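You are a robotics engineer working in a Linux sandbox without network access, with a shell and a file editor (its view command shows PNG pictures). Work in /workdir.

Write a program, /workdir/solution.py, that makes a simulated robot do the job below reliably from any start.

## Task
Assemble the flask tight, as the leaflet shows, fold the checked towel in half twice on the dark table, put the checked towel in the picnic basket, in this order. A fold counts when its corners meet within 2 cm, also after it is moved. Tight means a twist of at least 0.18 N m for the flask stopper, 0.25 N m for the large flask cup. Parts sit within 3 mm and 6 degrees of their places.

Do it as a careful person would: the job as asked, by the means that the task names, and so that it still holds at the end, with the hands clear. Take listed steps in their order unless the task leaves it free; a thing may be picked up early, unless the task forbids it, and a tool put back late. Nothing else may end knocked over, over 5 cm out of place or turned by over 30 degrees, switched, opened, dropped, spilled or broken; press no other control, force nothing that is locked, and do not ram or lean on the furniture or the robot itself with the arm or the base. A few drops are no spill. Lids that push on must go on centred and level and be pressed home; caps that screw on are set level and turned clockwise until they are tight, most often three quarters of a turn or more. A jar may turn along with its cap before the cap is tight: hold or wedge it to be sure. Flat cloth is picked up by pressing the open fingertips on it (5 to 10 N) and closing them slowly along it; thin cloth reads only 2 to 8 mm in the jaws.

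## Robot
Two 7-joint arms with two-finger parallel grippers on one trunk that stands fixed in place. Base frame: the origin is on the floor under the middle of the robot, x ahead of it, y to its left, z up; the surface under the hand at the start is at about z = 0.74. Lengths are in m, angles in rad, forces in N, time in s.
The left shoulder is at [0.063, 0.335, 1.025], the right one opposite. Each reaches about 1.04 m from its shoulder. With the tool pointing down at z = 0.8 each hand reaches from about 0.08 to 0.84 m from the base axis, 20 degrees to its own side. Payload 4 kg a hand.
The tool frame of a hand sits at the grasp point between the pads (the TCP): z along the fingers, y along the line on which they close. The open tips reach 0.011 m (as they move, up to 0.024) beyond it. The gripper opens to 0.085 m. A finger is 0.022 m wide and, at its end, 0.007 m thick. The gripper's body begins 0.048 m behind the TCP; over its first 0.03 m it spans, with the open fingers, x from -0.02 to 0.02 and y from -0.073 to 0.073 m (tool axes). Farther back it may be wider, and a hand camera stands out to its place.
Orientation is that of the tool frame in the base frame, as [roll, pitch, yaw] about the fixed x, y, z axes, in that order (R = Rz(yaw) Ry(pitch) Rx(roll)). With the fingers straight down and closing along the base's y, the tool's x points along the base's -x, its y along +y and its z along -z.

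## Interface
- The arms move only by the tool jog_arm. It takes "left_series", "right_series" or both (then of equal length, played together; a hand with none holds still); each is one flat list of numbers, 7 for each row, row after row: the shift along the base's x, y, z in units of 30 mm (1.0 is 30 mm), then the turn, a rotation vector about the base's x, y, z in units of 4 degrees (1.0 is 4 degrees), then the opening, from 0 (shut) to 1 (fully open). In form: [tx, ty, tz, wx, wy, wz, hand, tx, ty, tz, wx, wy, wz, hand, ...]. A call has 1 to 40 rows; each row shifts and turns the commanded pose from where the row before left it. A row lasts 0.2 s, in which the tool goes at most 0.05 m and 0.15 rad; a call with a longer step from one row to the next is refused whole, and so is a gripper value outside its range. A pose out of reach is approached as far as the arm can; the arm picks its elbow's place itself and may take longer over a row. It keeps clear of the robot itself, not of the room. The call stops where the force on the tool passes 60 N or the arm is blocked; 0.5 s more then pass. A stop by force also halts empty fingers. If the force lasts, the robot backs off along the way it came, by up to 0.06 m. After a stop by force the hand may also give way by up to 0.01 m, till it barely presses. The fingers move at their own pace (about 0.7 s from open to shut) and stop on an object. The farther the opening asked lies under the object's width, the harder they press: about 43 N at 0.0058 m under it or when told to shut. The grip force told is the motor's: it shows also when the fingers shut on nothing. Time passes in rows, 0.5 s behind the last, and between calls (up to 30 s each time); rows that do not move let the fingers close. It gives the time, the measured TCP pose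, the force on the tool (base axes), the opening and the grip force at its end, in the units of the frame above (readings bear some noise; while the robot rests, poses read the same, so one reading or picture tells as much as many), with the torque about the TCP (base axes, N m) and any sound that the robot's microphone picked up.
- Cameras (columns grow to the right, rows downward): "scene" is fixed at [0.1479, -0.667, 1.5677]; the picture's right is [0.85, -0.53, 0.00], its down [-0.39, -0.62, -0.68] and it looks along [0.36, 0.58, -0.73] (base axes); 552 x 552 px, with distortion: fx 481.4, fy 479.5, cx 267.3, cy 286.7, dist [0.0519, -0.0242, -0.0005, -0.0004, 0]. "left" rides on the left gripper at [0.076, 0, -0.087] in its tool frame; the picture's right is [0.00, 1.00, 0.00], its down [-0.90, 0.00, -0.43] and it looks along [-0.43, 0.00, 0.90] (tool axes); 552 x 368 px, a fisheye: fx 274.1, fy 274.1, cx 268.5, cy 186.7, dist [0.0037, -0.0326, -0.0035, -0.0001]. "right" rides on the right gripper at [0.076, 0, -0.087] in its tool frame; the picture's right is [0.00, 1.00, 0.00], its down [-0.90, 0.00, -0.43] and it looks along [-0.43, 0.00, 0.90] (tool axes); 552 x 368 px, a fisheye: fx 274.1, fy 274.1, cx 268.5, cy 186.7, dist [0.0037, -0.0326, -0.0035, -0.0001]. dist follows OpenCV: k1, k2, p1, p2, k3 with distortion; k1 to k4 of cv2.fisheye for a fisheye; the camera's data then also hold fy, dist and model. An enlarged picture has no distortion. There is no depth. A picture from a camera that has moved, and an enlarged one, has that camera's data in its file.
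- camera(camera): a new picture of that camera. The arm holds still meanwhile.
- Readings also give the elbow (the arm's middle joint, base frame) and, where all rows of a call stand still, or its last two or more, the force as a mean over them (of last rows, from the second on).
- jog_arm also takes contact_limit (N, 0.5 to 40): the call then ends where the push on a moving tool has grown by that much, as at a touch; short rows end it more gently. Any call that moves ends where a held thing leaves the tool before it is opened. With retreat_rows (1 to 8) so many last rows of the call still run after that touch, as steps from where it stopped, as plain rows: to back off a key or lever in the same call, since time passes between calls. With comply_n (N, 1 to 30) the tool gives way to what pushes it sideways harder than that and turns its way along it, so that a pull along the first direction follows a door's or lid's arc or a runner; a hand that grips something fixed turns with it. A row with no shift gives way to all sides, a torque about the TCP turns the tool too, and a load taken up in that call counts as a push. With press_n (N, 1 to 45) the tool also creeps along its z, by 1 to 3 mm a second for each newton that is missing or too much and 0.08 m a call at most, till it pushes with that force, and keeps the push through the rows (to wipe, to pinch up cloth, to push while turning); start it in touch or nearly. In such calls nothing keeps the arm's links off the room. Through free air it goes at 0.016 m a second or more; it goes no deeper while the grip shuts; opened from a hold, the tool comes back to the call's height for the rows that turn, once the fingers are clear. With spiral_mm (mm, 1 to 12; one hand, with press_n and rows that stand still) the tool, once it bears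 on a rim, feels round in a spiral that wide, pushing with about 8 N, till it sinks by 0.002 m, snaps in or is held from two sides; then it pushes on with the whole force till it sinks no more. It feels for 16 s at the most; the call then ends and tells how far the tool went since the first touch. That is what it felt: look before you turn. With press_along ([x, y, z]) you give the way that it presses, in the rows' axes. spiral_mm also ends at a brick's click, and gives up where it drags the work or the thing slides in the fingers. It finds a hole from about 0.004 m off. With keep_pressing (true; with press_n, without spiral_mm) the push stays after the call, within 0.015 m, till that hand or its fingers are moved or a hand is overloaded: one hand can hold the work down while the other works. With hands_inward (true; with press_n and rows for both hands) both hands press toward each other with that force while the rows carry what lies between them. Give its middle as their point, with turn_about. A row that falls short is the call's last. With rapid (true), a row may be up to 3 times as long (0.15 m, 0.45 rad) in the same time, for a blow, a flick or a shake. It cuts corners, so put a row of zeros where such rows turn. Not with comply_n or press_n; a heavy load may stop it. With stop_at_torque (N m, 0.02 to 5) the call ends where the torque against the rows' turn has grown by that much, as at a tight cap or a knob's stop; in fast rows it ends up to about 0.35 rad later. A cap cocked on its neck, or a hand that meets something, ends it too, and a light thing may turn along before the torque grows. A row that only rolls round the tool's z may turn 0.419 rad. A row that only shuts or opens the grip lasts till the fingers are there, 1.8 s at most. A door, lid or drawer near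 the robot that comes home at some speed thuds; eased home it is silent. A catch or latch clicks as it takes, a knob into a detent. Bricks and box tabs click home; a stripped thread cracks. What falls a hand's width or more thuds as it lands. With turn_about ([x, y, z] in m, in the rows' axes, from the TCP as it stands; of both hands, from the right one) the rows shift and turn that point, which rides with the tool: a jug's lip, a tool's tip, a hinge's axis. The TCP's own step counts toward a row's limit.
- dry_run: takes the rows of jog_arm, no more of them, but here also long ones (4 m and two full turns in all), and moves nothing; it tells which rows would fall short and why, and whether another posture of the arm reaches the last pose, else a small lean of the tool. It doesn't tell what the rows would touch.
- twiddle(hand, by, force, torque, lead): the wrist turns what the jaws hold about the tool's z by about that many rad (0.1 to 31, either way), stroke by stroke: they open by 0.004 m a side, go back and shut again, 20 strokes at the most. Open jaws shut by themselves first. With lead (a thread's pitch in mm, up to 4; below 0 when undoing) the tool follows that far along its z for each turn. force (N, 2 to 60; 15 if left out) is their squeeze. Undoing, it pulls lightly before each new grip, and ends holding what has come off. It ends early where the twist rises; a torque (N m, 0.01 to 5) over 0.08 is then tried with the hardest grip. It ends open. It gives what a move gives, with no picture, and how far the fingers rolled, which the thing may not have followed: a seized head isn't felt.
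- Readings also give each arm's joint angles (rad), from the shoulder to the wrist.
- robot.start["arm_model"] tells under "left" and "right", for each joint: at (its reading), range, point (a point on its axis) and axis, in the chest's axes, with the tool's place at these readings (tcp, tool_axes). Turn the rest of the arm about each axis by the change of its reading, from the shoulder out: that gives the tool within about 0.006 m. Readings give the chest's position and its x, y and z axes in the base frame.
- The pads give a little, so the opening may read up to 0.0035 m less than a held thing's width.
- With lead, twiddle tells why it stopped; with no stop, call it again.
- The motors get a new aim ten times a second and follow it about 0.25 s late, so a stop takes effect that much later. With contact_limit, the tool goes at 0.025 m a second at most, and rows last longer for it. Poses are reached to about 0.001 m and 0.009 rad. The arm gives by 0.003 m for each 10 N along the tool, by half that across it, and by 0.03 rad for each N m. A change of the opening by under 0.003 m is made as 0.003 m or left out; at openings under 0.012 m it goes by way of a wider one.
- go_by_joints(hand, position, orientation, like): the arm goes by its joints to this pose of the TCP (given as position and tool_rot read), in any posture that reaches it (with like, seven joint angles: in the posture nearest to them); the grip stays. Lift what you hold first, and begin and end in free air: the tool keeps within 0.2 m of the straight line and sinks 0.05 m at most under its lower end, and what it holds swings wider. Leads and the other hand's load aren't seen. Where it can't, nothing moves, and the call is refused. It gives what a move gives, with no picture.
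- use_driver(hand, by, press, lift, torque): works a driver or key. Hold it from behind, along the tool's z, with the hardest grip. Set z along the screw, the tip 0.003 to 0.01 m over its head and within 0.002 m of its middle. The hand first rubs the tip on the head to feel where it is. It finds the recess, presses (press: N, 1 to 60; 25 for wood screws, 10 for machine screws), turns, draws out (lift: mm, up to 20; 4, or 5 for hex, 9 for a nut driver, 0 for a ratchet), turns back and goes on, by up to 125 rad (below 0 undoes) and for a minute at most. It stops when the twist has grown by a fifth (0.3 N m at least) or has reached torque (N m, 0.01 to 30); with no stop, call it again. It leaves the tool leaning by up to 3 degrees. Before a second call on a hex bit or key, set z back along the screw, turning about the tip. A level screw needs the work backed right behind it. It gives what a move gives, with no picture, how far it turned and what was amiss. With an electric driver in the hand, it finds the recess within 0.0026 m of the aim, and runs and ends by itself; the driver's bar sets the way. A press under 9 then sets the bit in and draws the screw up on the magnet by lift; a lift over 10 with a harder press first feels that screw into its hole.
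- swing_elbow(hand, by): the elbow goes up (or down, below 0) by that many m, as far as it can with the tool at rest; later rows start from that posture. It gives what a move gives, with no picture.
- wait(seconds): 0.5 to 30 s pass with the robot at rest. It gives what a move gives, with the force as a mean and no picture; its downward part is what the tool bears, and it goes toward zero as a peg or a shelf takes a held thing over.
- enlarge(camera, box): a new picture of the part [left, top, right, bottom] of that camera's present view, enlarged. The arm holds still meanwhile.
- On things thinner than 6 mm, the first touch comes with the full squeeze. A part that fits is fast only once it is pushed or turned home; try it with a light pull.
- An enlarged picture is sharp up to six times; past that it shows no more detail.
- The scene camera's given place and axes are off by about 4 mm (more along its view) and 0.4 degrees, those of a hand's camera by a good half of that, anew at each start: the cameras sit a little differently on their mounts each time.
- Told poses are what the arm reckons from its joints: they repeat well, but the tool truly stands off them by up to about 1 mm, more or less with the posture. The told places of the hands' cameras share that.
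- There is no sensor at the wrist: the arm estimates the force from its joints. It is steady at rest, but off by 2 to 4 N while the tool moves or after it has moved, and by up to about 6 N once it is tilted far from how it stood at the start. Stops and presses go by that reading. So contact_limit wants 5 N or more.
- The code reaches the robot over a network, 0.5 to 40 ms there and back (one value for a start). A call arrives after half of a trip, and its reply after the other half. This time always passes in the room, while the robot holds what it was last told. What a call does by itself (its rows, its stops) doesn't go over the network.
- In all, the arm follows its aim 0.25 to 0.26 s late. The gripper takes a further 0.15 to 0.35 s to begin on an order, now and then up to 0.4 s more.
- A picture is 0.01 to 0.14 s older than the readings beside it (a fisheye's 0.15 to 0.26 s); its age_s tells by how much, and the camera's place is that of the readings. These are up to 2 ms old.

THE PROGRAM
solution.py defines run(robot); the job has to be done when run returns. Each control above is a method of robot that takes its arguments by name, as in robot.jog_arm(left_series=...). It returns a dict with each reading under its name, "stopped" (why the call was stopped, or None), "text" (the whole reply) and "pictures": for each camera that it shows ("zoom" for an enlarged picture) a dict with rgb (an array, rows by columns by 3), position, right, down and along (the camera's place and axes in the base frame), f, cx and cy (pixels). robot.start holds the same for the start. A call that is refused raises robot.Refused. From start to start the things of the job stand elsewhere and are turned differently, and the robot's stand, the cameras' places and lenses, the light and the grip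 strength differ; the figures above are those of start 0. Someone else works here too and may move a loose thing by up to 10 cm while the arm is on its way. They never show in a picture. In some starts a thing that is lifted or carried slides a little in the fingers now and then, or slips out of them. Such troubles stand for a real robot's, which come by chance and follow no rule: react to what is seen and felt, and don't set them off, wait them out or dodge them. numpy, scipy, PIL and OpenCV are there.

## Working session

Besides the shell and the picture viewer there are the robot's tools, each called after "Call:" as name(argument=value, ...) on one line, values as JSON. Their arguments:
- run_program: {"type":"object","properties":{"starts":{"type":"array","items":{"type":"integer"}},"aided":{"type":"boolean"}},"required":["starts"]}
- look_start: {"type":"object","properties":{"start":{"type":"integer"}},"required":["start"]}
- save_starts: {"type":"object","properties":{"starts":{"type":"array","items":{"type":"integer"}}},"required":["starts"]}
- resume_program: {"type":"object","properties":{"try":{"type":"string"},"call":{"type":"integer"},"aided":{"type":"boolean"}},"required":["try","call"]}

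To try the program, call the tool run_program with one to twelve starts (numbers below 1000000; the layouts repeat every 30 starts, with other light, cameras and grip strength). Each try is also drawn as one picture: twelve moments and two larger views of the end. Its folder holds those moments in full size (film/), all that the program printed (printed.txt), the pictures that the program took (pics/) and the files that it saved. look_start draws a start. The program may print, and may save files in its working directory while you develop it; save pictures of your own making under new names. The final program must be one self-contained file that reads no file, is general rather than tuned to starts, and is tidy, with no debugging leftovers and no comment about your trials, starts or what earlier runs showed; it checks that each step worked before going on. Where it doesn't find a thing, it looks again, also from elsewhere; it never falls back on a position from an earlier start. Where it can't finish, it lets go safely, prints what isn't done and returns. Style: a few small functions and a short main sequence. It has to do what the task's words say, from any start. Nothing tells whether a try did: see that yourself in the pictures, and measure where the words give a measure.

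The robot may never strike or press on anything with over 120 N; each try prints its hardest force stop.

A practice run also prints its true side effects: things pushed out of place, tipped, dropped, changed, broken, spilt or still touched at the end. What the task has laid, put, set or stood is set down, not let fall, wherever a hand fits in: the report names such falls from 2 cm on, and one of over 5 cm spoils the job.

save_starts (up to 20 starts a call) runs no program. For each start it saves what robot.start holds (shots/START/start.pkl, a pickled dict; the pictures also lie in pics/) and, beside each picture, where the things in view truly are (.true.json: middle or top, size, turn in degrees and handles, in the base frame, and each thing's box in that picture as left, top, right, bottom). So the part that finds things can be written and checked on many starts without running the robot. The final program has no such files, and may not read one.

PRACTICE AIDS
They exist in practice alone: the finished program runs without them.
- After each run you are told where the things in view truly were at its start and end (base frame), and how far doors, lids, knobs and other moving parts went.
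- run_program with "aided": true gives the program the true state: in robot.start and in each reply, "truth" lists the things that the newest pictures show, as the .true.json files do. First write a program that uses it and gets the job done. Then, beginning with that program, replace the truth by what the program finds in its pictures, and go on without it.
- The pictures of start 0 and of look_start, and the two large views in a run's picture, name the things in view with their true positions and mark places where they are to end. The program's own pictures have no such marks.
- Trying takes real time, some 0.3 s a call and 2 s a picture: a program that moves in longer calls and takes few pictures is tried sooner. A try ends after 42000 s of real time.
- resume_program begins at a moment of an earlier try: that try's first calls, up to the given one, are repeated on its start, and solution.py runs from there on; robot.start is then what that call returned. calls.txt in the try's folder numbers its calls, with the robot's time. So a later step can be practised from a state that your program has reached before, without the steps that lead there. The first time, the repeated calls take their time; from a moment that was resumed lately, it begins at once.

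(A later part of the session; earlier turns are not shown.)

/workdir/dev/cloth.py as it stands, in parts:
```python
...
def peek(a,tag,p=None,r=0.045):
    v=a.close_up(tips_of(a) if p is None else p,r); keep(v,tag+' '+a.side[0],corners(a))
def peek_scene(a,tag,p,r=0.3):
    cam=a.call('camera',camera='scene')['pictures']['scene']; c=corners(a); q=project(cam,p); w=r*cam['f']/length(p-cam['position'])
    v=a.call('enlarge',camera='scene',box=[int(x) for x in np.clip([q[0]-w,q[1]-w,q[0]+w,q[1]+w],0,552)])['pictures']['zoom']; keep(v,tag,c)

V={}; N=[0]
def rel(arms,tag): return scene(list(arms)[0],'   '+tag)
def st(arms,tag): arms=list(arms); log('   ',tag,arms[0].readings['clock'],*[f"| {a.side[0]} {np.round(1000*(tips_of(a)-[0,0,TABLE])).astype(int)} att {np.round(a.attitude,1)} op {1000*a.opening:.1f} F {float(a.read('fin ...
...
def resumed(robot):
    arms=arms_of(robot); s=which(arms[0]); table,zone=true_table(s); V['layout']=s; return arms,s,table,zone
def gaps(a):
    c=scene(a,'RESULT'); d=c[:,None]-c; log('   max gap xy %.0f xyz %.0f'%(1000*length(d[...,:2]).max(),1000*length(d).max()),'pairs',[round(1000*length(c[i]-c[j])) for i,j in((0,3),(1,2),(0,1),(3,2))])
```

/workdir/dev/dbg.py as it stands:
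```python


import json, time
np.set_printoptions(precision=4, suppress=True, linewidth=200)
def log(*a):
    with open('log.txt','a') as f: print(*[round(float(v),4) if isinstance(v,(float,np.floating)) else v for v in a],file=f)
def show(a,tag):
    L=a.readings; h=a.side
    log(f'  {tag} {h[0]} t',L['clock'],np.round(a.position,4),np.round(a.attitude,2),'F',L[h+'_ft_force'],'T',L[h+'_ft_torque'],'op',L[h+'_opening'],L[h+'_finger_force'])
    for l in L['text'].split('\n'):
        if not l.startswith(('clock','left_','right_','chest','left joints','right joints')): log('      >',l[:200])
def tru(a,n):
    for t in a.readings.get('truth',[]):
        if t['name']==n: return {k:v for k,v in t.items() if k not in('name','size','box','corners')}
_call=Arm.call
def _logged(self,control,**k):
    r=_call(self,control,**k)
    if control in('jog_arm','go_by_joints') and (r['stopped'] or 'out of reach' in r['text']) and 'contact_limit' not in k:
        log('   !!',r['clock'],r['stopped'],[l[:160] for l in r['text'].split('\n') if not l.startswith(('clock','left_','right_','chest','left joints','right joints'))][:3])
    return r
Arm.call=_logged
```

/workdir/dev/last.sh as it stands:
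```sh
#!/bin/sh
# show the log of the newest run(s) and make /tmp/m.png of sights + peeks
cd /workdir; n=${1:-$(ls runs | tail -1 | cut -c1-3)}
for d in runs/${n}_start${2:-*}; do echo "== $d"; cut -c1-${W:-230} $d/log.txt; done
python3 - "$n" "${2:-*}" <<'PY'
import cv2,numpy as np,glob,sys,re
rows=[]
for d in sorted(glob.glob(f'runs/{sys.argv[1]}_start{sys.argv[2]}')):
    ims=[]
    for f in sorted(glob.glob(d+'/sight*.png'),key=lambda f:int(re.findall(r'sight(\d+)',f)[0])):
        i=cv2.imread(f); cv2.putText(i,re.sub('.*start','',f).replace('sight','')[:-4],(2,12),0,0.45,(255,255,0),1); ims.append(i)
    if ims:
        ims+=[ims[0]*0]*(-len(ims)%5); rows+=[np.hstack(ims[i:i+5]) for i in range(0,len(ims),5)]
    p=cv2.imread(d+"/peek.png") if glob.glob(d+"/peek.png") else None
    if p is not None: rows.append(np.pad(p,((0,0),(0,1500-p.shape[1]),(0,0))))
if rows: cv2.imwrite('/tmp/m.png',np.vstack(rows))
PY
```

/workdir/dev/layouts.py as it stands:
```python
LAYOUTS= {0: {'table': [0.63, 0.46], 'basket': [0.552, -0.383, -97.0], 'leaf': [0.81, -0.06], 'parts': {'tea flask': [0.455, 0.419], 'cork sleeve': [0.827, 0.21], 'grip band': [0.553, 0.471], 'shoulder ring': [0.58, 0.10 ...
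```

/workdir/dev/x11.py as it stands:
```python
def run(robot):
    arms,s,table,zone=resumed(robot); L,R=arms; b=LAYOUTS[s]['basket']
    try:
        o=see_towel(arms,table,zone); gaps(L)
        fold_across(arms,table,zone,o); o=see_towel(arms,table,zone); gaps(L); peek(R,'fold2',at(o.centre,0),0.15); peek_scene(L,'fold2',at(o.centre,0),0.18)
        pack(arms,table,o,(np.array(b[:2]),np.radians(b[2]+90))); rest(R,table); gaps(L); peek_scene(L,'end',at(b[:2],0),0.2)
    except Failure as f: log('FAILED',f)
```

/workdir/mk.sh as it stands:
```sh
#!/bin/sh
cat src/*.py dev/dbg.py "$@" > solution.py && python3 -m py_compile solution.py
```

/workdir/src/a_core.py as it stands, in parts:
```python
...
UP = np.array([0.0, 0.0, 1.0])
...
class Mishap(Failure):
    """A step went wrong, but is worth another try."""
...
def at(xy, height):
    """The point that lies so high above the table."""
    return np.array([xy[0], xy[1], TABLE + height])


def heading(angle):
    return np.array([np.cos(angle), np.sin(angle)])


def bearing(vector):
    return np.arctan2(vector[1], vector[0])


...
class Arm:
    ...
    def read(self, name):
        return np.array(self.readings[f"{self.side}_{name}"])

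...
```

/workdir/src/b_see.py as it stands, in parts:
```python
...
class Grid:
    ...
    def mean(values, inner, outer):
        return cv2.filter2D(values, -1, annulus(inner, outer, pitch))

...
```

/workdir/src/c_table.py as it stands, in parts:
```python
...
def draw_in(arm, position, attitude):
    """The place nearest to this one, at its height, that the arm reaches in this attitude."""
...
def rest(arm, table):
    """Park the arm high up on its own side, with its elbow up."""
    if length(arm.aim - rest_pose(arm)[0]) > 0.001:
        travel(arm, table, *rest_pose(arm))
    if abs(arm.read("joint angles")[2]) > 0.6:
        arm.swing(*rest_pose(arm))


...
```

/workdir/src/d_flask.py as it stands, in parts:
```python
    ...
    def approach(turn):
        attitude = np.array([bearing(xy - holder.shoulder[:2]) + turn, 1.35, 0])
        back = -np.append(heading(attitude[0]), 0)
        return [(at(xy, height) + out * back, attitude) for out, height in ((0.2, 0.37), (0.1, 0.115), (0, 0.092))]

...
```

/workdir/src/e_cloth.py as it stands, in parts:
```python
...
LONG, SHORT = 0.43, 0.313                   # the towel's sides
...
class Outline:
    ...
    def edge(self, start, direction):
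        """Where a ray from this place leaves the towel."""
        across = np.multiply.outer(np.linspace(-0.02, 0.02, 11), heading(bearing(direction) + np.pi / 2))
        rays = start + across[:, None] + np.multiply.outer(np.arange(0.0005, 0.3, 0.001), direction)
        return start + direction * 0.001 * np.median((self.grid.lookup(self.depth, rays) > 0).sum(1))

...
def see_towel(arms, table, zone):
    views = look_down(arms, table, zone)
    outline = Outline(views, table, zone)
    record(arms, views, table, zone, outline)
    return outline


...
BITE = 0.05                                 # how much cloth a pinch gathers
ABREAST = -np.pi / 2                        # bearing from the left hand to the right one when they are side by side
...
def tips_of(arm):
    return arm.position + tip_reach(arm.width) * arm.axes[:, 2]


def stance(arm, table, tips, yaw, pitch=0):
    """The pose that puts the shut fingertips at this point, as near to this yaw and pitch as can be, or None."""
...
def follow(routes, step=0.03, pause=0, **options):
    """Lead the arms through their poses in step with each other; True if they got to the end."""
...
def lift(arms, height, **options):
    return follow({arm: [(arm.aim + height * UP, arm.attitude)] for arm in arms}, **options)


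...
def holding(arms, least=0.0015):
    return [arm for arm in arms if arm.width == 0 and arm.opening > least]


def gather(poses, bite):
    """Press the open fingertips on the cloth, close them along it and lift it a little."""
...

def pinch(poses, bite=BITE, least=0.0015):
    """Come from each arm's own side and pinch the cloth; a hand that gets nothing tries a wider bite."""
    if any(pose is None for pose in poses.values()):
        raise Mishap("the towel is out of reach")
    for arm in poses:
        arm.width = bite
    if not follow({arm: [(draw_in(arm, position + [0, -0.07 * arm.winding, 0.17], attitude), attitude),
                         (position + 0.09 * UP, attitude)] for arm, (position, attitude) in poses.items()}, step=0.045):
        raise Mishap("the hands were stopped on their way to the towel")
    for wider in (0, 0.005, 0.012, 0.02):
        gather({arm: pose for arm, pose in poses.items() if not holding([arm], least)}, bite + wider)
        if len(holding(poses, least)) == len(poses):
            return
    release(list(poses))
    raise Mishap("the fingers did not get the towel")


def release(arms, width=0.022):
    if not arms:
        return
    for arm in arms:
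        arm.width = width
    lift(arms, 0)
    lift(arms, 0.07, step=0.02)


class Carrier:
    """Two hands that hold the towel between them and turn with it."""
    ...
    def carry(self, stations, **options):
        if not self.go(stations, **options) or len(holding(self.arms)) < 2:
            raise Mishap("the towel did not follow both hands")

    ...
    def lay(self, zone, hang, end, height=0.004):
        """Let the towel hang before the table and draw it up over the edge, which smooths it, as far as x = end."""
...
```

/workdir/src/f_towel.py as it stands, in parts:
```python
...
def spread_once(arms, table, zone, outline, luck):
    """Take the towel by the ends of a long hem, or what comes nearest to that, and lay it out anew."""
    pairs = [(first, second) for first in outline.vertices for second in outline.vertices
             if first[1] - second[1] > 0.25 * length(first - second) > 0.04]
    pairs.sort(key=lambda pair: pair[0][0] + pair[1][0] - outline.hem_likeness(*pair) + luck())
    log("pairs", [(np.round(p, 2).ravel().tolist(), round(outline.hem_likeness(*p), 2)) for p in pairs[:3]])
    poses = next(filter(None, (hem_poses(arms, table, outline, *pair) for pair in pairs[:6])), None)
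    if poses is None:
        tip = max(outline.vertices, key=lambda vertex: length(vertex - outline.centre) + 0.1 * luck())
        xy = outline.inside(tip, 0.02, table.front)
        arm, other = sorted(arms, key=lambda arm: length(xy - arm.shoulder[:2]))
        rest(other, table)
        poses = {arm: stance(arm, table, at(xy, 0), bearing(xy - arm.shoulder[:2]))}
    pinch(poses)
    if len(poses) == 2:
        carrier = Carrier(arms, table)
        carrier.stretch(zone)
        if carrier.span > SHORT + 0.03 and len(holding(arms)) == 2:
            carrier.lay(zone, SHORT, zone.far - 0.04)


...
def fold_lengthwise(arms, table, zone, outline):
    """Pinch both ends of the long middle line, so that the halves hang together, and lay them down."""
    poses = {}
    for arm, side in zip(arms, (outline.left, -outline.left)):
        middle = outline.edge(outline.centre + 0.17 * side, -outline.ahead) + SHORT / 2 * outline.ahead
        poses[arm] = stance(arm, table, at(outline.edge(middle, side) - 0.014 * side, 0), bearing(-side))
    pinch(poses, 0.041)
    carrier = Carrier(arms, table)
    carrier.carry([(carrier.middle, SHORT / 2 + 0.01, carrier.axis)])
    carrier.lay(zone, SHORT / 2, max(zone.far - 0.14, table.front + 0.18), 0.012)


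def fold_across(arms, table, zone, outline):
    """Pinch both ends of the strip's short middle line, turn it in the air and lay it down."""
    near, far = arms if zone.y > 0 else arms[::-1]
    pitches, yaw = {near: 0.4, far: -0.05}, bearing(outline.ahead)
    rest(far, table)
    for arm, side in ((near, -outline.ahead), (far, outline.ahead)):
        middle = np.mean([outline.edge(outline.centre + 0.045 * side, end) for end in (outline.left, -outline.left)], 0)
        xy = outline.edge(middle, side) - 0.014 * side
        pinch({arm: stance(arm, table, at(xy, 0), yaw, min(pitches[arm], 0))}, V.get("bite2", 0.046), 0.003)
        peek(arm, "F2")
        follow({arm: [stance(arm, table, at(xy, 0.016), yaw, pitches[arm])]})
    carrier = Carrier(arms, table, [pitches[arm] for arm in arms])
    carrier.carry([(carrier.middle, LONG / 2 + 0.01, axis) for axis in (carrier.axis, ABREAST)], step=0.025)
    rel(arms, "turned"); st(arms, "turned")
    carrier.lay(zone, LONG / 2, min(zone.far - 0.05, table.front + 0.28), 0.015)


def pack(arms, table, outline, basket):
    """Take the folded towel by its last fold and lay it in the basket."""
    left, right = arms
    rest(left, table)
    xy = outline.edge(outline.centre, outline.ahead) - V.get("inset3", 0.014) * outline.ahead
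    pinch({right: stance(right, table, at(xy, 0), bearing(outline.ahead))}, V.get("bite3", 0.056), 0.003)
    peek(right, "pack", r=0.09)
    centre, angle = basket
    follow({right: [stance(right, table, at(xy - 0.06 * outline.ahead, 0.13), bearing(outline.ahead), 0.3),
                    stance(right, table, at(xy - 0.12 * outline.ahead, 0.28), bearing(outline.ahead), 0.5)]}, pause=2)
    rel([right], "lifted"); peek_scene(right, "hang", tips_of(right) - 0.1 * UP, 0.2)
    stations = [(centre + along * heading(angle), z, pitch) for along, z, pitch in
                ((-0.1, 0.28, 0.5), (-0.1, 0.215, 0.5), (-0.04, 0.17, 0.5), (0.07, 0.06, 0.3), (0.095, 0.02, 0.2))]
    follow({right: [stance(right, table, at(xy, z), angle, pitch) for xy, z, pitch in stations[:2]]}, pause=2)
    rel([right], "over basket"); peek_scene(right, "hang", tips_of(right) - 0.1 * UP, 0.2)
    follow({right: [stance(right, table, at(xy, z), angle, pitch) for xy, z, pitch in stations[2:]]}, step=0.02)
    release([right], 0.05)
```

Call:
resume_program(try="034_start2", call=160, aided=true)

```text
start 2: the program ran to its end; ended at 418 s after 64 calls; force stops 0; side effects: picnic towel is still touched; picture: runs/036_start2/film.png
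truly, at the start (base frame, m): tea flask middle [0.514, 0.281, 0.821], turned 170.0 degrees; cork sleeve middle [0.651, 0.192, 0.77], turned -117.0 degrees; grip band middle [0.392, 0.292, 0.749], turned -10.0 degrees; shoulder ring middle [0.513, 0.378, 0.745], turned 99.0 degrees; leaf infuser middle [0.707, 0.432, 0.765], turned 135.0 degrees; stopper seal middle [0.559, 0.093, 0.746], turned -3.0 degrees; small flask cup middle [0.542, 0.171, 0.764], turned -117.0 degrees; flask stopper middle [0.611, 0.275, 0.751], turned -125.0 degrees; large flask cup middle [0.635, 0.383, 0.771], turned -4.0 degrees; checked towel middle [0.547, -0.132, 0.762], its own corners [[0.534, -0.098, 0.741], [0.655, -0.196, 0.772], [0.568, -0.145, 0.798], [0.458, -0.041, 0.741]], 23% lying open; dark table top [0.58, 0.41, 0.74], turned -90.0 degrees; picnic basket top [0.512, -0.433, 0.745], turned -93.0 degrees; flask leaflet middle [0.757, -0.14, 0.883], turned -89.0 degrees
truly, at the end (base frame, m): tea flask middle [0.74, 0.37, 0.821], turned -130.0 degrees; cork sleeve middle [0.74, 0.15, 0.77], turned -49.0 degrees; grip band middle [0.759, 0.219, 0.749], turned -113.0 degrees; shoulder ring middle [0.75, 0.49, 0.745], turned 176.0 degrees; leaf infuser middle [0.707, 0.432, 0.765], turned 135.0 degrees; stopper seal middle [0.6, 0.489, 0.746], turned 108.0 degrees; small flask cup middle [0.641, 0.419, 0.764], turned -66.0 degrees; flask stopper middle [0.67, 0.49, 0.752], turned -14.0 degrees; large flask cup middle [0.759, 0.29, 0.771], turned 82.0 degrees; checked towel middle [0.371, -0.424, 0.872], its own corners [[0.361, -0.484, 0.787], [0.389, -0.472, 0.779], [0.375, -0.456, 0.763], [0.356, -0.469, 0.768]], 9% lying open; dark table top [0.58, 0.41, 0.74],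 turned -90.0 degrees; picnic basket top [0.512, -0.433, 0.745], turned -93.0 degrees; picnic basket middle [0.512, -0.433, 0.767], turned -93.0 degrees; yellow vented lid middle [0.415, 0.59, 0.75], turned -90.0 degrees; airlock bell middle [0.51, 0.6, 0.755], turned -90.0 degrees; red airlock middle [0.63, 0.543, 0.778], turned -90.0 degrees
```

```bash
/workdir/dev/last.sh
```

```text
== runs/036_start2
SIGHT 0 size [159. 438.] area 0.495 miss [18, 9, 14, 2] t 313.0 real 12 [[406,212,1],[402,-215,15],[407,-225,1],[404,210,1]] open 0.5 
RESULT t 313.0 real 13 [[406,212,1],[402,-215,15],[407,-225,1],[404,210,1]] open 0.5 
   max gap xy 437 xyz 437 pairs [3, 18, 427, 435]
    hover 326.9 | r [415  -2  11] att [ 0. -0. -0.] op 46.5 F 0 Fz -0.2
    closed 336.8 | r [416  -2   3] att [ 0. -0.  0.] op 3.3 F 3 Fz 8.3
    lifted 46 339.5 | r [415  -3  18] att [0. 0. 0.] op 2.4 F 28 Fz 0.1
    hover 341.5 | r [414  -3   7] att [ 0. -0. -0.] op 50.7 F 0 Fz 0.5
    closed 350.4 | r [415   0   3] att [ 0. -0. -0.] op 4.5 F 8 Fz 8.5
    lifted 51 352.6 | r [414  -3  17] att [ 0.  0. -0.] op 4.5 F 8 Fz 0.0
    hover 358.8 | l [539   0  11] att [ 0.  -0.1 -0. ] op 46.5 F 0 Fz -0.3
    closed 367.3 | l [541  -2   1] att [ 0. -0. -0.] op 6.0 F 11 Fz 8.8
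    lifted 46 369.5 | l [538   0  15] att [ 0. -0. -0.] op 3.3 F 28 Fz -1.6
   turned t 374.8 real 240 [[487,-81,42],[505,-92,56],[484,-71,23],[475,-64,25]] open 0.06 
    turned 374.8 | l [473  63 219] att [ 1.5 -0.1 -0. ] op 3.6 F 28 Fz -0.8 | r [475 -65 224] att [ 1.5  0.4 -0. ] op 4.5 F 8 Fz -0.9
   laid t 380.3 real 274 [[423,-83,1],[433,-85,1],[413,-69,2],[409,-64,4]] open 0.24 
SIGHT 1 size [236. 162.] area 0.266 miss [13, 21, 11, 8] t 390.3 real 291 [[423,-83,1],[433,-85,1],[413,-69,2],[409,-64,4]] open 0.27 
RESULT t 390.3 real 292 [[423,-83,1],[433,-85,1],[413,-69,2],[409,-64,4]] open 0.27 
   max gap xy 32 xyz 32 pairs [24, 26, 10, 7]
    hover 397.4 | r [630  -6   9] att [ 0.   0.2 -0. ] op 56.1 F 0 Fz 0.0
    closed 407.7 | r [633  -4   5] att [-0.   0.2  0. ] op 7.5 F 9 Fz 9.2
    lifted 56 409.9 | r [630  -6  18] att [-0.   0.2  0. ] op 7.5 F 9 Fz 0.1
   lifted t 413.1 real 408 [[454,-68,113],[472,-76,110],[462,-58,90],[454,-51,93]] open 0.08 
   over basket t 417.6 real 432 [[360,-483,47],[389,-472,39],[376,-456,23],[356,-469,28]] open 0.09 
FAILED the towel is out of reach
```

View /tmp/m.png

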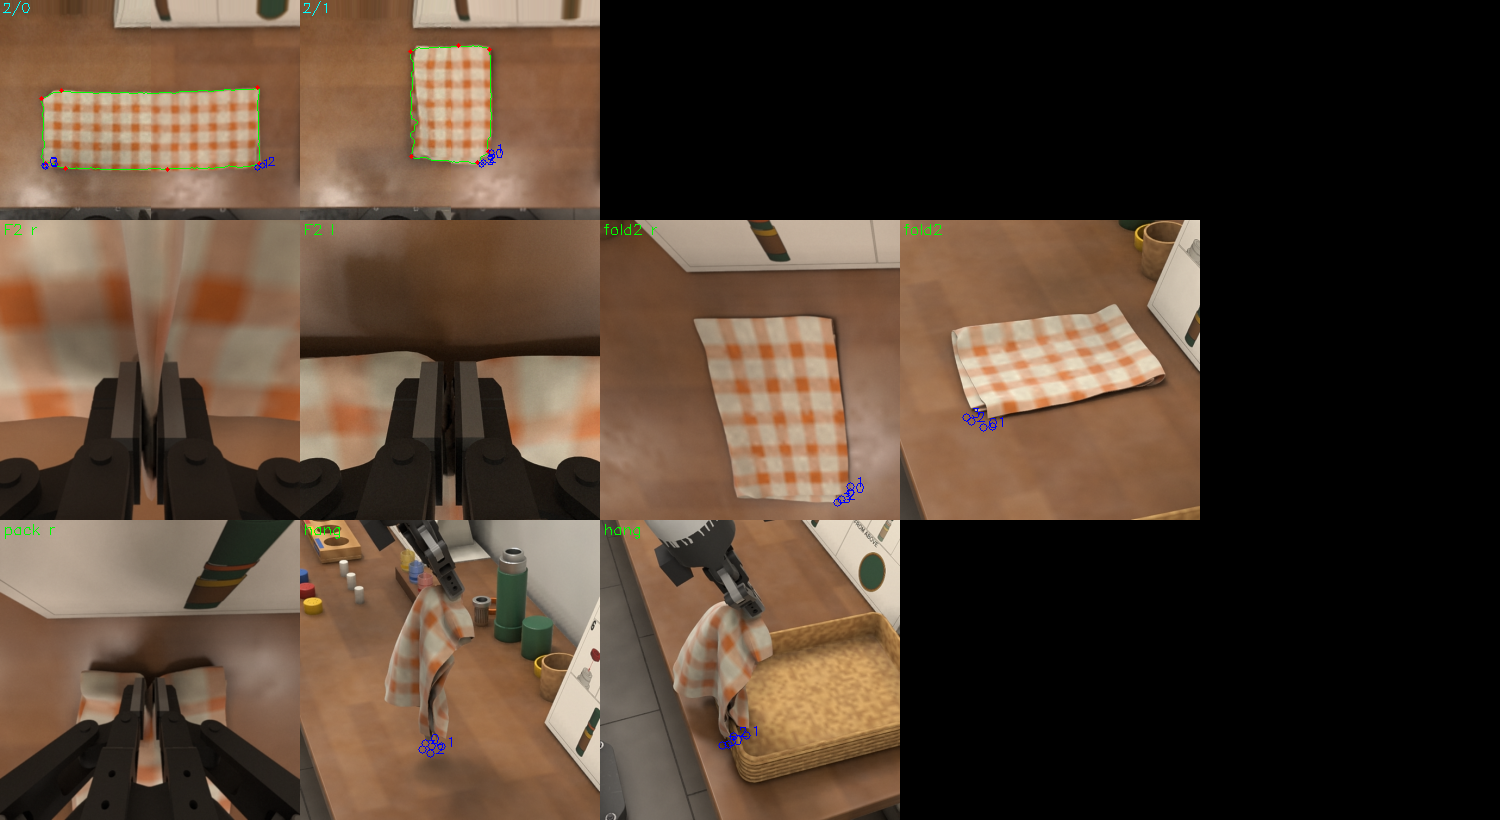

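```bash
cd /workdir
python3 - <<'EOF'
p='src/f_towel.py'; s=open(p).read()
old=s[s.index("def fold_across("):]
new='''def fold_across(arms, table, zone, outline):
    """Pinch both ends of the strip's short middle line, turn it in the air and lay it down."""
    near, far = arms if zone.y > 0 else arms[::-1]
    pitches, yaw = {near: 0.35, far: -0.1}, bearing(outline.ahead)
    middle = np.mean([outline.edge(outline.centre + 0.04 * outline.ahead, end) for end in (outline.left, -outline.left)], 0)
    closed, open_side = (outline.edge(middle, side) - 0.014 * side for side in (outline.ahead, -outline.ahead))
    rest(near, table)
    pinch({far: stance(far, table, at(closed, 0), yaw)}, 0.046, 0.003)
    follow({far: [stance(far, table, at(closed, 0.09), yaw, -0.3)]}, step=0.02, pause=1)
    rel(arms, "raised"); peek_scene(far, "raised", at(middle, 0), 0.2)
    follow({far: [stance(far, table, at(closed, 0.03), yaw, pitches[far])]}, step=0.02, pause=1)
    rel(arms, "lowered"); peek_scene(far, "lowered", at(middle, 0), 0.2)
    pinch({near: stance(near, table, at(open_side, 0), yaw, pitches[near])}, 0.06, 0.003)
    peek(near, "F2")
    carrier = Carrier(arms, table, [pitches[arm] for arm in arms])
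    carrier.carry([(carrier.middle, LONG / 2 + 0.01, axis) for axis in (carrier.axis, ABREAST)], step=0.025)
    rel(arms, "turned"); st(arms, "turned")
    carrier.lay(zone, LONG / 2, min(zone.far - 0.08, table.front + 0.27), 0.008)


def pack(arms, table, outline, basket):
    """Take the folded towel by its last fold and lay it in the basket."""
    left, right = arms
    rest(left, table)
    xy = outline.edge(outline.centre, outline.ahead) - V.get("inset3", 0.02) * outline.ahead
    pinch({right: stance(right, table, at(xy, 0), bearing(outline.left))}, V.get("bite3", 0.05), 0.003)
    peek(right, "pack", r=0.09)
    centre, angle = basket
    follow({right: [stance(right, table, at(xy - back * outline.ahead, z), bearing(outline.left))
                    for back, z in ((0.05, 0.13), (0.15, 0.22), (0.18, 0.3))]}, pause=2)
    rel([right], "lifted"); peek_scene(right, "hang", tips_of(right) - 0.1 * UP, 0.2)
    table.to_clutter = table.to_clutter + 1
    poses = [stance(right, table, at(centre + along * heading(angle), z), angle + np.pi / 2) for along, z in
             ((-0.115, 0.3), (-0.115, 0.225), (-0.06, 0.195), (0, 0.14), (0.06, 0.07), (0.105, 0.018))]
    follow({right: poses[:2]}, pause=2)
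    rel([right], "over basket")
    follow({right: poses[2:]}, step=0.02)
    release([right])
'''
s=s.replace(old,new)
open(p,'w').write(s)
EOF
./mk.sh dev/layouts.py dev/cloth.py dev/x11.py
```

```text
(no output)
```

Call:
resume_program(try="034_start2", call=160, aided=true)

```text
start 2: the program ran to its end; ended at 332 s after 26 calls; force stops 0; side effects: picnic towel is still touched; picture: runs/037_start2/film.png
truly, at the start (base frame, m): tea flask middle [0.514, 0.281, 0.821], turned 170.0 degrees; cork sleeve middle [0.651, 0.192, 0.77], turned -117.0 degrees; grip band middle [0.392, 0.292, 0.749], turned -10.0 degrees; shoulder ring middle [0.513, 0.378, 0.745], turned 99.0 degrees; leaf infuser middle [0.707, 0.432, 0.765], turned 135.0 degrees; stopper seal middle [0.559, 0.093, 0.746], turned -3.0 degrees; small flask cup middle [0.542, 0.171, 0.764], turned -117.0 degrees; flask stopper middle [0.611, 0.275, 0.751], turned -125.0 degrees; large flask cup middle [0.635, 0.383, 0.771], turned -4.0 degrees; checked towel middle [0.547, -0.132, 0.762], its own corners [[0.534, -0.098, 0.741], [0.655, -0.196, 0.772], [0.568, -0.145, 0.798], [0.458, -0.041, 0.741]], 23% lying open; dark table top [0.58, 0.41, 0.74], turned -90.0 degrees; picnic basket top [0.512, -0.433, 0.745], turned -93.0 degrees; flask leaflet middle [0.757, -0.14, 0.883], turned -89.0 degrees
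truly, at the end (base frame, m): tea flask middle [0.74, 0.37, 0.821], turned -130.0 degrees; cork sleeve middle [0.74, 0.15, 0.77], turned -49.0 degrees; grip band middle [0.759, 0.219, 0.749], turned -113.0 degrees; shoulder ring middle [0.75, 0.49, 0.745], turned 176.0 degrees; leaf infuser middle [0.707, 0.432, 0.765], turned 135.0 degrees; stopper seal middle [0.6, 0.489, 0.746], turned 108.0 degrees; small flask cup middle [0.641, 0.419, 0.764], turned -66.0 degrees; flask stopper middle [0.67, 0.49, 0.752], turned -14.0 degrees; large flask cup middle [0.759, 0.29, 0.771], turned 82.0 degrees; checked towel middle [0.493, 0.0, 0.749], its own corners [[0.43, 0.167, 0.741], [0.431, -0.161, 0.756], [0.436, -0.171, 0.741], [0.428, 0.164, 0.741]], 37% lying open; dark table top [0.58, 0.41, 0.74], turned -90.0 degrees; picnic basket top [0.512, -0.433, 0.745], turned -93.0 degrees; flask leaflet middle [0.757, -0.14, 0.883], turned -89.0 degrees; picnic basket middle [0.512, -0.433, 0.767], turned -93.0 degrees
```

```bash
/workdir/dev/last.sh
```

```text
== runs/037_start2
SIGHT 0 size [159. 438.] area 0.495 miss [18, 10, 14, 2] t 313.0 real 14 [[406,212,1],[402,-215,15],[407,-225,1],[404,210,1]] open 0.5 
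RESULT t 313.0 real 16 [[406,212,1],[402,-215,15],[407,-225,1],[404,210,1]] open 0.5 
   max gap xy 437 xyz 437 pairs [3, 18, 427, 435]
    hover 319.9 | l [541   0  11] att [ 0. -0. -0.] op 46.5 F 0 Fz 0.7
    closed 324.2 | l [544  -2   3] att [ 0.  0. -0.] op 3.3 F 28 Fz 9.2
    lifted 46 326.4 | l [541   0  16] att [ 0.  0. -0.] op 3.3 F 28 Fz -1.6
   raised t 327.9 real 62 [[430,166,1],[431,-160,15],[435,-171,1],[428,164,1]] open 0.36 
   lowered t 329.4 real 73 [[430,167,1],[431,-161,16],[436,-171,1],[428,164,1]] open 0.37 
   !! 332.4 None ['right hand out of reach, approached as far as the arm can: row 11 (row 11: the arm would meet the other arm; short by 0.035 m and 0.0 rad)']
FAILED the hands were stopped on their way to the towel
```

View /tmp/m.png

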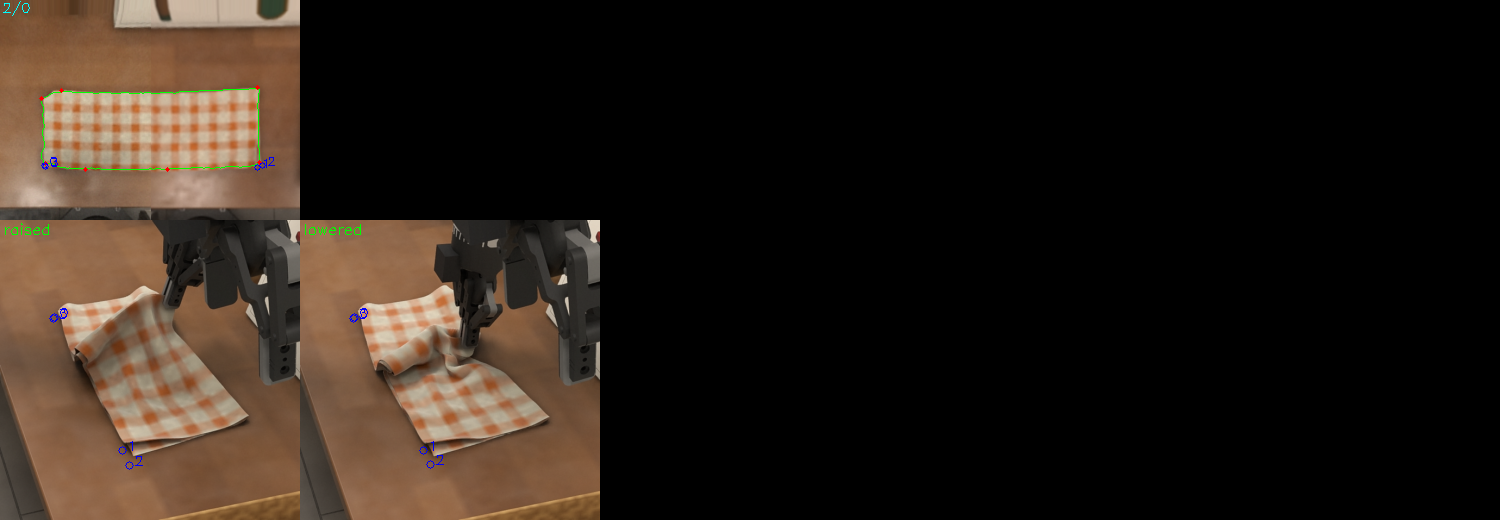

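```bash
cd /workdir; python3 - <<'EOF'
p='src/e_cloth.py'; s=open(p).read()
old=s[s.index("def pinch("):s.index("def release(")]
new='''def approach(poses):
    """Bring the hands over their poses, each from its own side."""
    if any(pose is None for pose in poses.values()):
        raise Mishap("the towel is out of reach")
    for arm in poses:
        arm.width = BITE
    if not follow({arm: [(draw_in(arm, position + [0, -0.07 * arm.winding, 0.17], attitude), attitude),
                         (position + 0.06 * UP, attitude)] for arm, (position, attitude) in poses.items()}, step=0.045):
        raise Mishap("the hands were stopped on their way to the towel")


def pinch(poses, bite=BITE, least=0.0015):
    """Pinch the cloth under the hands; one that gets less than it should tries a wider bite."""
    for wider in (0, 0.005, 0.012, 0.02):
        gather({arm: pose for arm, pose in poses.items() if not holding([arm], least)}, bite + wider)
        if len(holding(poses, least)) == len(poses):
            return
    release(list(poses))
    raise Mishap("the fingers did not get the towel")


'''
s=s.replace(old,new)
open(p,'w').write(s)
p='src/f_towel.py'; s=open(p).read()
s=s.replace("    pinch(poses)\n","    approach(poses)\n    pinch(poses)\n").replace("    pinch(poses, 0.041)\n","    approach(poses)\n    pinch(poses, 0.041)\n")
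old=s[s.index("    closed, open_side ="):s.index('    peek(near, "F2")')]
new='''    poses = {arm: stance(arm, table, at(outline.edge(middle, side) - inset * side, 0), yaw, pitches[arm])
             for arm, side, inset in ((far, outline.ahead, 0.014), (near, -outline.ahead, 0.02))}
    approach(poses)
    pinch({far: poses[far]}, 0.046, 0.003)
    lift([far], V.get("raise", 0.03), step=0.015, pause=1)
    rel(arms, "raised"); peek_scene(far, "raised", at(middle, 0), 0.15); peek(near, "raised", at(poses[near][0], 0.01), 0.06)
    pinch({near: poses[near]}, 0.06, 0.003)
'''
s=s.replace(old,new)
s=s.replace('''    pinch({right: stance(right, table, at(xy, 0), bearing(outline.left))}, V.get("bite3", 0.05), 0.003)
''','''    pose = {right: stance(right, table, at(xy, 0), bearing(outline.left))}
    approach(pose)
    pinch(pose, V.get("bite3", 0.05), 0.003)
''')
open(p,'w').write(s)
EOF
./mk.sh dev/layouts.py dev/cloth.py dev/x11.py
```

```text
(no output)
```

Call:
resume_program(try="034_start2", call=160, aided=true)

```text
start 2: the program ran to its end; ended at 424 s after 70 calls; force stops 0; side effects: none; picture: runs/038_start2/film.png
truly, at the start (base frame, m): tea flask middle [0.514, 0.281, 0.821], turned 170.0 degrees; cork sleeve middle [0.651, 0.192, 0.77], turned -117.0 degrees; grip band middle [0.392, 0.292, 0.749], turned -10.0 degrees; shoulder ring middle [0.513, 0.378, 0.745], turned 99.0 degrees; leaf infuser middle [0.707, 0.432, 0.765], turned 135.0 degrees; stopper seal middle [0.559, 0.093, 0.746], turned -3.0 degrees; small flask cup middle [0.542, 0.171, 0.764], turned -117.0 degrees; flask stopper middle [0.611, 0.275, 0.751], turned -125.0 degrees; large flask cup middle [0.635, 0.383, 0.771], turned -4.0 degrees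; checked towel middle [0.547, -0.132, 0.762], its own corners [[0.534, -0.098, 0.741], [0.655, -0.196, 0.772], [0.568, -0.145, 0.798], [0.458, -0.041, 0.741]], 23% lying open; dark table top [0.58, 0.41, 0.74], turned -90.0 degrees; picnic basket top [0.512, -0.433, 0.745], turned -93.0 degrees; flask leaflet middle [0.757, -0.14, 0.883], turned -89.0 degrees
truly, at the end (base frame, m): tea flask middle [0.74, 0.37, 0.821], turned -130.0 degrees; cork sleeve middle [0.74, 0.15, 0.77], turned -49.0 degrees; grip band middle [0.759, 0.219, 0.749], turned -113.0 degrees; shoulder ring middle [0.75, 0.49, 0.745], turned 176.0 degrees; leaf infuser middle [0.707, 0.432, 0.765], turned 135.0 degrees; stopper seal middle [0.6, 0.489, 0.746], turned 108.0 degrees; small flask cup middle [0.641, 0.419, 0.764], turned -66.0 degrees; flask stopper middle [0.67, 0.49, 0.752], turned -14.0 degrees; large flask cup middle [0.759, 0.29, 0.771], turned 82.0 degrees; checked towel middle [0.542, -0.442, 0.75], its own corners [[0.448, -0.519, 0.746], [0.46, -0.478, 0.746], [0.434, -0.508, 0.748], [0.422, -0.499, 0.754]], 26% lying open; dark table top [0.58, 0.41, 0.74], turned -90.0 degrees; picnic basket top [0.512, -0.433, 0.745], turned -93.0 degrees; picnic basket middle [0.512, -0.433, 0.767], turned -93.0 degrees; yellow vented lid middle [0.415, 0.59, 0.75], turned -90.0 degrees; airlock bell middle [0.51, 0.6, 0.755], turned -90.0 degrees; red airlock middle [0.63, 0.543, 0.778], turned -90.0 degrees
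```

```bash
/workdir/dev/last.sh
```

```text
== runs/038_start2
SIGHT 0 size [159. 436.] area 0.495 miss [17, 10, 13, 2] t 313.0 real 14 [[406,212,1],[402,-215,15],[407,-225,1],[404,210,1]] open 0.5 
RESULT t 313.0 real 15 [[406,212,1],[402,-215,15],[407,-225,1],[404,210,1]] open 0.5 
   max gap xy 437 xyz 437 pairs [3, 18, 427, 435]
    hover 317.9 | l [542   0  12] att [ 0.  -0.1 -0. ] op 46.5 F 0 Fz -0.7
    closed 327.4 | l [544  -2   3] att [ 0.  -0.1 -0. ] op 5.1 F 6 Fz 8.3
    lifted 46 329.6 | l [541  -1  16] att [ 0.  -0.1 -0. ] op 4.8 F 4 Fz -2.8
   raised t 330.9 real 86 [[426,202,1],[424,-199,15],[429,-209,1],[423,200,1]] open 0.46 
    hover 332.4 | r [418  -2  17] att [ 0.   0.3 -0. ] op 60.3 F 0 Fz -0.3
    closed 343.0 | r [422  -1   6] att [0.  0.3 0. ] op 7.2 F 14 Fz 9.4
    lifted 60 345.7 | r [420  -3  22] att [0.  0.3 0. ] op 5.1 F 28 Fz -0.2
   turned t 350.4 real 187 [[479,-96,41],[519,-110,66],[484,-102,38],[479,-102,41]] open 0.07 
    turned 350.4 | l [479  60 220] att [ 1.6 -0.1 -0. ] op 4.5 F 4 Fz -0.3 | r [479 -65 225] att [ 1.6  0.3 -0. ] op 4.8 F 28 Fz -0.5
   laid t 355.9 real 219 [[423,-108,3],[438,-113,1],[419,-104,1],[422,-106,2]] open 0.23 
SIGHT 1 size [226. 163.] area 0.254 miss [7, 12, 12, 7] t 366.8 real 242 [[416,-108,3],[431,-114,1],[412,-104,1],[415,-106,2]] open 0.26 
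RESULT t 366.8 real 244 [[416,-108,3],[431,-114,1],[412,-104,1],[415,-106,2]] open 0.26 
   max gap xy 21 xyz 21 pairs [2, 21, 16, 4]
    hover 382.9 | r [599   0   8] att [ 1.7 -0.  -0. ] op 50.1 F 0 Fz 0.9
    closed 388.6 | r [602   1   7] att [ 1.7 -0.  -0. ] op 2.7 F 28 Fz 9.3
    lifted 50 391.0 | r [599   0  21] att [ 1.7  0.  -0. ] op 2.7 F 28 Fz -1.0
    hover 393.5 | r [597   2   6] att [ 1.7 -0.  -0. ] op 55.2 F 0 Fz 0.3
    closed 399.2 | r [597   4   3] att [1.7 0.  0. ] op 3.9 F 25 Fz 8.2
    lifted 55 402.2 | r [597   3  17] att [1.7 0.  0. ] op 3.6 F 24 Fz -0.3
   lifted t 405.5 real 378 [[411,-96,128],[468,-80,96],[430,-92,101],[427,-86,102]] open 0.07 
   over basket t 409.9 real 407 [[354,-478,57],[423,-489,19],[374,-490,27],[380,-477,24]] open 0.07 
RESULT t 423.8 real 448 [[448,-519,6],[460,-478,6],[434,-508,8],[422,-499,14]] open 0.26 
   max gap xy 43 xyz 44 pairs [34, 40, 43, 16]
```

View /tmp/m.png

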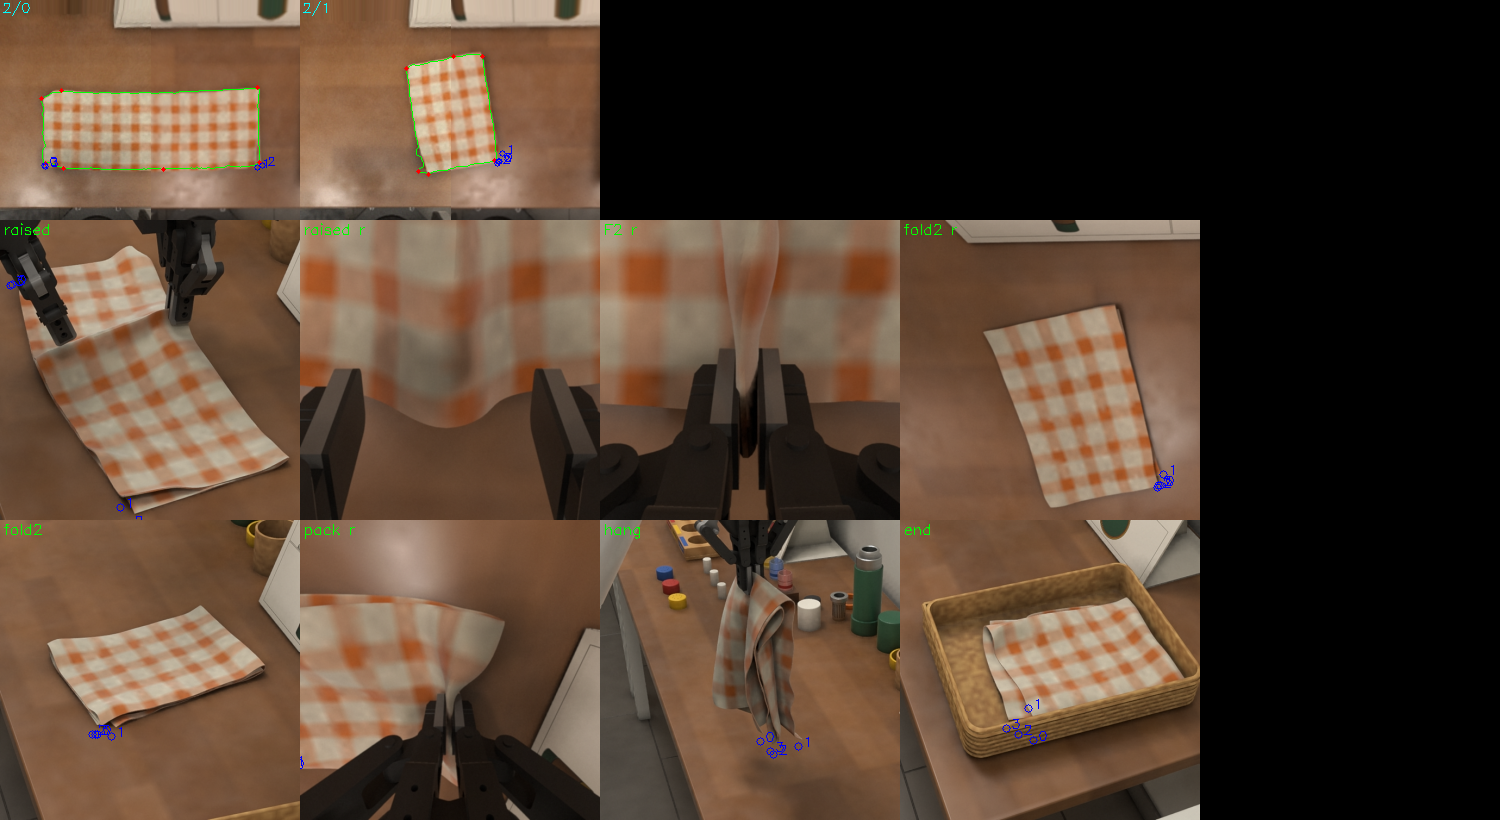

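```bash
cd /workdir; grep -n "35[5-9]\.\|36[0-9]\." runs/038_start2/calls.txt | cut -c1-50 | head -8
cat > dev/x12.py <<'EOF'
def run(robot):
    arms,s,table,zone=resumed(robot); L,R=arms; b=LAYOUTS[s]['basket']
    try:
        o=see_towel(arms,table,zone); gaps(L)
        pack(arms,table,o,(np.array(b[:2]),np.radians(b[2]+90))); rest(R,table); gaps(L); peek_scene(L,'end',at(b[:2],0),0.2)
    except Failure as f: log('FAILED',f)
EOF
python3 - <<'EOF'
p='src/f_towel.py'; s=open(p).read()
old=s[s.index("def pack("):]
new='''def pack(arms, table, outline, basket):
    """Take the folded towel by its last fold and lay it in the basket."""
    left, right = arms
    rest(left, table)
    xy = outline.edge(outline.centre, outline.ahead) - V.get("inset3", 0.012) * outline.ahead
    yaw = bearing(outline.ahead)
    pose = {right: stance(right, table, at(xy, 0), yaw)}
    approach(pose)
    pinch(pose, V.get("bite3", 0.046), 0.004)
    peek(right, "pack", r=0.09)
    centre, angle = basket
    follow({right: [stance(right, table, at(xy - back * outline.ahead, z), yaw, pitch)
                    for back, z, pitch in ((0.05, 0.13, 0.4), (0.15, 0.22, 0.8), (0.18, 0.3, 0.8))]}, pause=2)
    rel([right], "lifted"); peek_scene(right, "hang", tips_of(right) - 0.1 * UP, 0.2); st([right], "hang")
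    table.to_clutter = table.to_clutter + 1
    poses = [stance(right, table, at(centre + along * heading(angle), z), angle, pitch) for along, z, pitch in
             ((-0.1, 0.3, 0.8), (-0.1, 0.225, 0.8), (-0.05, 0.195, 0.7), (0, 0.14, 0.5), (0.06, 0.07, 0.3), (0.11, 0.018, 0.1))]
    follow({right: poses[:2]}, pause=2)
    rel([right], "over basket"); st([right], "over")
    follow({right: poses[2:]}, step=0.02)
    peek_scene(right, "down", at(centre, 0), 0.2)
    release([right], 0.05)
'''
s=s.replace(old,new)
open(p,'w').write(s)
EOF
./mk.sh dev/layouts.py dev/cloth.py dev/x12.py
```

```text
189:189 355.9 s jog_arm
190:190 355.9 s camera
191:191 357.5 s jog_arm
192:192 358.8 s jog_arm
193:193 360.4 s jog_arm
194:194 364.5 s jog_arm
195:195 364.5 s camera
196:196 364.5 s camera
```

Call:
resume_program(try="038_start2", call=192, aided=true)

```text
start 2: the program ran to its end; ended at 442 s after 45 calls; force stops 0; side effects: none; picture: runs/039_start2/film.png
truly, at the start (base frame, m): tea flask middle [0.514, 0.281, 0.821], turned 170.0 degrees; cork sleeve middle [0.651, 0.192, 0.77], turned -117.0 degrees; grip band middle [0.392, 0.292, 0.749], turned -10.0 degrees; shoulder ring middle [0.513, 0.378, 0.745], turned 99.0 degrees; leaf infuser middle [0.707, 0.432, 0.765], turned 135.0 degrees; stopper seal middle [0.559, 0.093, 0.746], turned -3.0 degrees; small flask cup middle [0.542, 0.171, 0.764], turned -117.0 degrees; flask stopper middle [0.611, 0.275, 0.751], turned -125.0 degrees; large flask cup middle [0.635, 0.383, 0.771], turned -4.0 degrees; checked towel middle [0.547, -0.132, 0.762], its own corners [[0.534, -0.098, 0.741], [0.655, -0.196, 0.772], [0.568, -0.145, 0.798], [0.458, -0.041, 0.741]], 23% lying open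; dark table top [0.58, 0.41, 0.74], turned -90.0 degrees; picnic basket top [0.512, -0.433, 0.745], turned -93.0 degrees; flask leaflet middle [0.757, -0.14, 0.883], turned -89.0 degrees
truly, at the end (base frame, m): tea flask middle [0.74, 0.37, 0.821], turned -130.0 degrees; cork sleeve middle [0.74, 0.15, 0.77], turned -49.0 degrees; grip band middle [0.759, 0.219, 0.749], turned -113.0 degrees; shoulder ring middle [0.75, 0.49, 0.745], turned 176.0 degrees; leaf infuser middle [0.707, 0.432, 0.765], turned 135.0 degrees; stopper seal middle [0.6, 0.489, 0.746], turned 108.0 degrees; small flask cup middle [0.641, 0.419, 0.764], turned -66.0 degrees; flask stopper middle [0.67, 0.49, 0.752], turned -14.0 degrees; large flask cup middle [0.759, 0.29, 0.771], turned 82.0 degrees; checked towel middle [0.536, -0.432, 0.756], its own corners [[0.437, -0.488, 0.746], [0.498, -0.431, 0.746], [0.42, -0.481, 0.748], [0.423, -0.471, 0.749]], 23% lying open; dark table top [0.58, 0.41, 0.74], turned -90.0 degrees; picnic basket top [0.512, -0.433, 0.745], turned -93.0 degrees; picnic basket middle [0.512, -0.433, 0.767], turned -93.0 degrees; yellow vented lid middle [0.415, 0.59, 0.75], turned -90.0 degrees; airlock bell middle [0.51, 0.6, 0.755], turned -90.0 degrees; red airlock middle [0.63, 0.543, 0.778], turned -90.0 degrees
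```

```bash
/workdir/dev/last.sh
```

```text
== runs/039_start2
SIGHT 0 size [227. 163.] area 0.255 miss [8, 13, 13, 7] t 366.9 real 218 [[416,-108,3],[431,-114,1],[412,-104,1],[415,-106,2]] open 0.26 
RESULT t 366.9 real 219 [[416,-108,3],[431,-114,1],[412,-104,1],[415,-106,2]] open 0.26 
   max gap xy 21 xyz 21 pairs [2, 21, 16, 4]
    hover 380.8 | r [608   4  12] att [ 0.1  0.1 -0. ] op 46.5 F 0 Fz -0.2
    closed 389.5 | r [610   5   6] att [ 0.1  0.1 -0. ] op 5.1 F 6 Fz 9.1
    lifted 46 392.2 | r [608   4  20] att [ 0.1  0.1 -0. ] op 2.1 F 28 Fz -0.3
    hover 394.8 | r [605   3   6] att [ 0.1  0.1 -0. ] op 51.6 F 0 Fz 0.7
    closed 405.3 | r [608   6   4] att [0.1 0.1 0. ] op 4.5 F 6 Fz 8.9
    lifted 51 407.5 | r [606   3  17] att [0.1 0.1 0. ] op 2.1 F 28 Fz -0.7
    hover 410.0 | r [605   1   7] att [ 0.1  0.1 -0. ] op 58.5 F 0 Fz -0.3
    closed 415.5 | r [608   3   5] att [0.1 0.1 0. ] op 7.2 F 16 Fz 9.7
    lifted 57 417.7 | r [606   1  17] att [0.1 0.1 0. ] op 6.9 F 16 Fz -0.1
   lifted t 421.3 real 473 [[372,-67,130],[400,-40,109],[380,-66,107],[357,-66,122]] open 0.09 
    hang 421.3 | r [427 -23 300] att [ 0.1  0.8 -0. ] op 6.9 F 16 Fz -0.3
   over basket t 425.6 real 499 [[350,-460,57],[384,-429,52],[356,-460,35],[337,-454,47]] open 0.09 
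    over 425.6 | r [ 409 -428  224] att [-0.1  0.7  0.1] op 6.9 F 15 Fz 0.1
RESULT t 441.7 real 546 [[437,-488,6],[498,-431,6],[420,-481,8],[423,-471,9]] open 0.23 
   max gap xy 93 xyz 93 pairs [22, 93, 83, 10]
```

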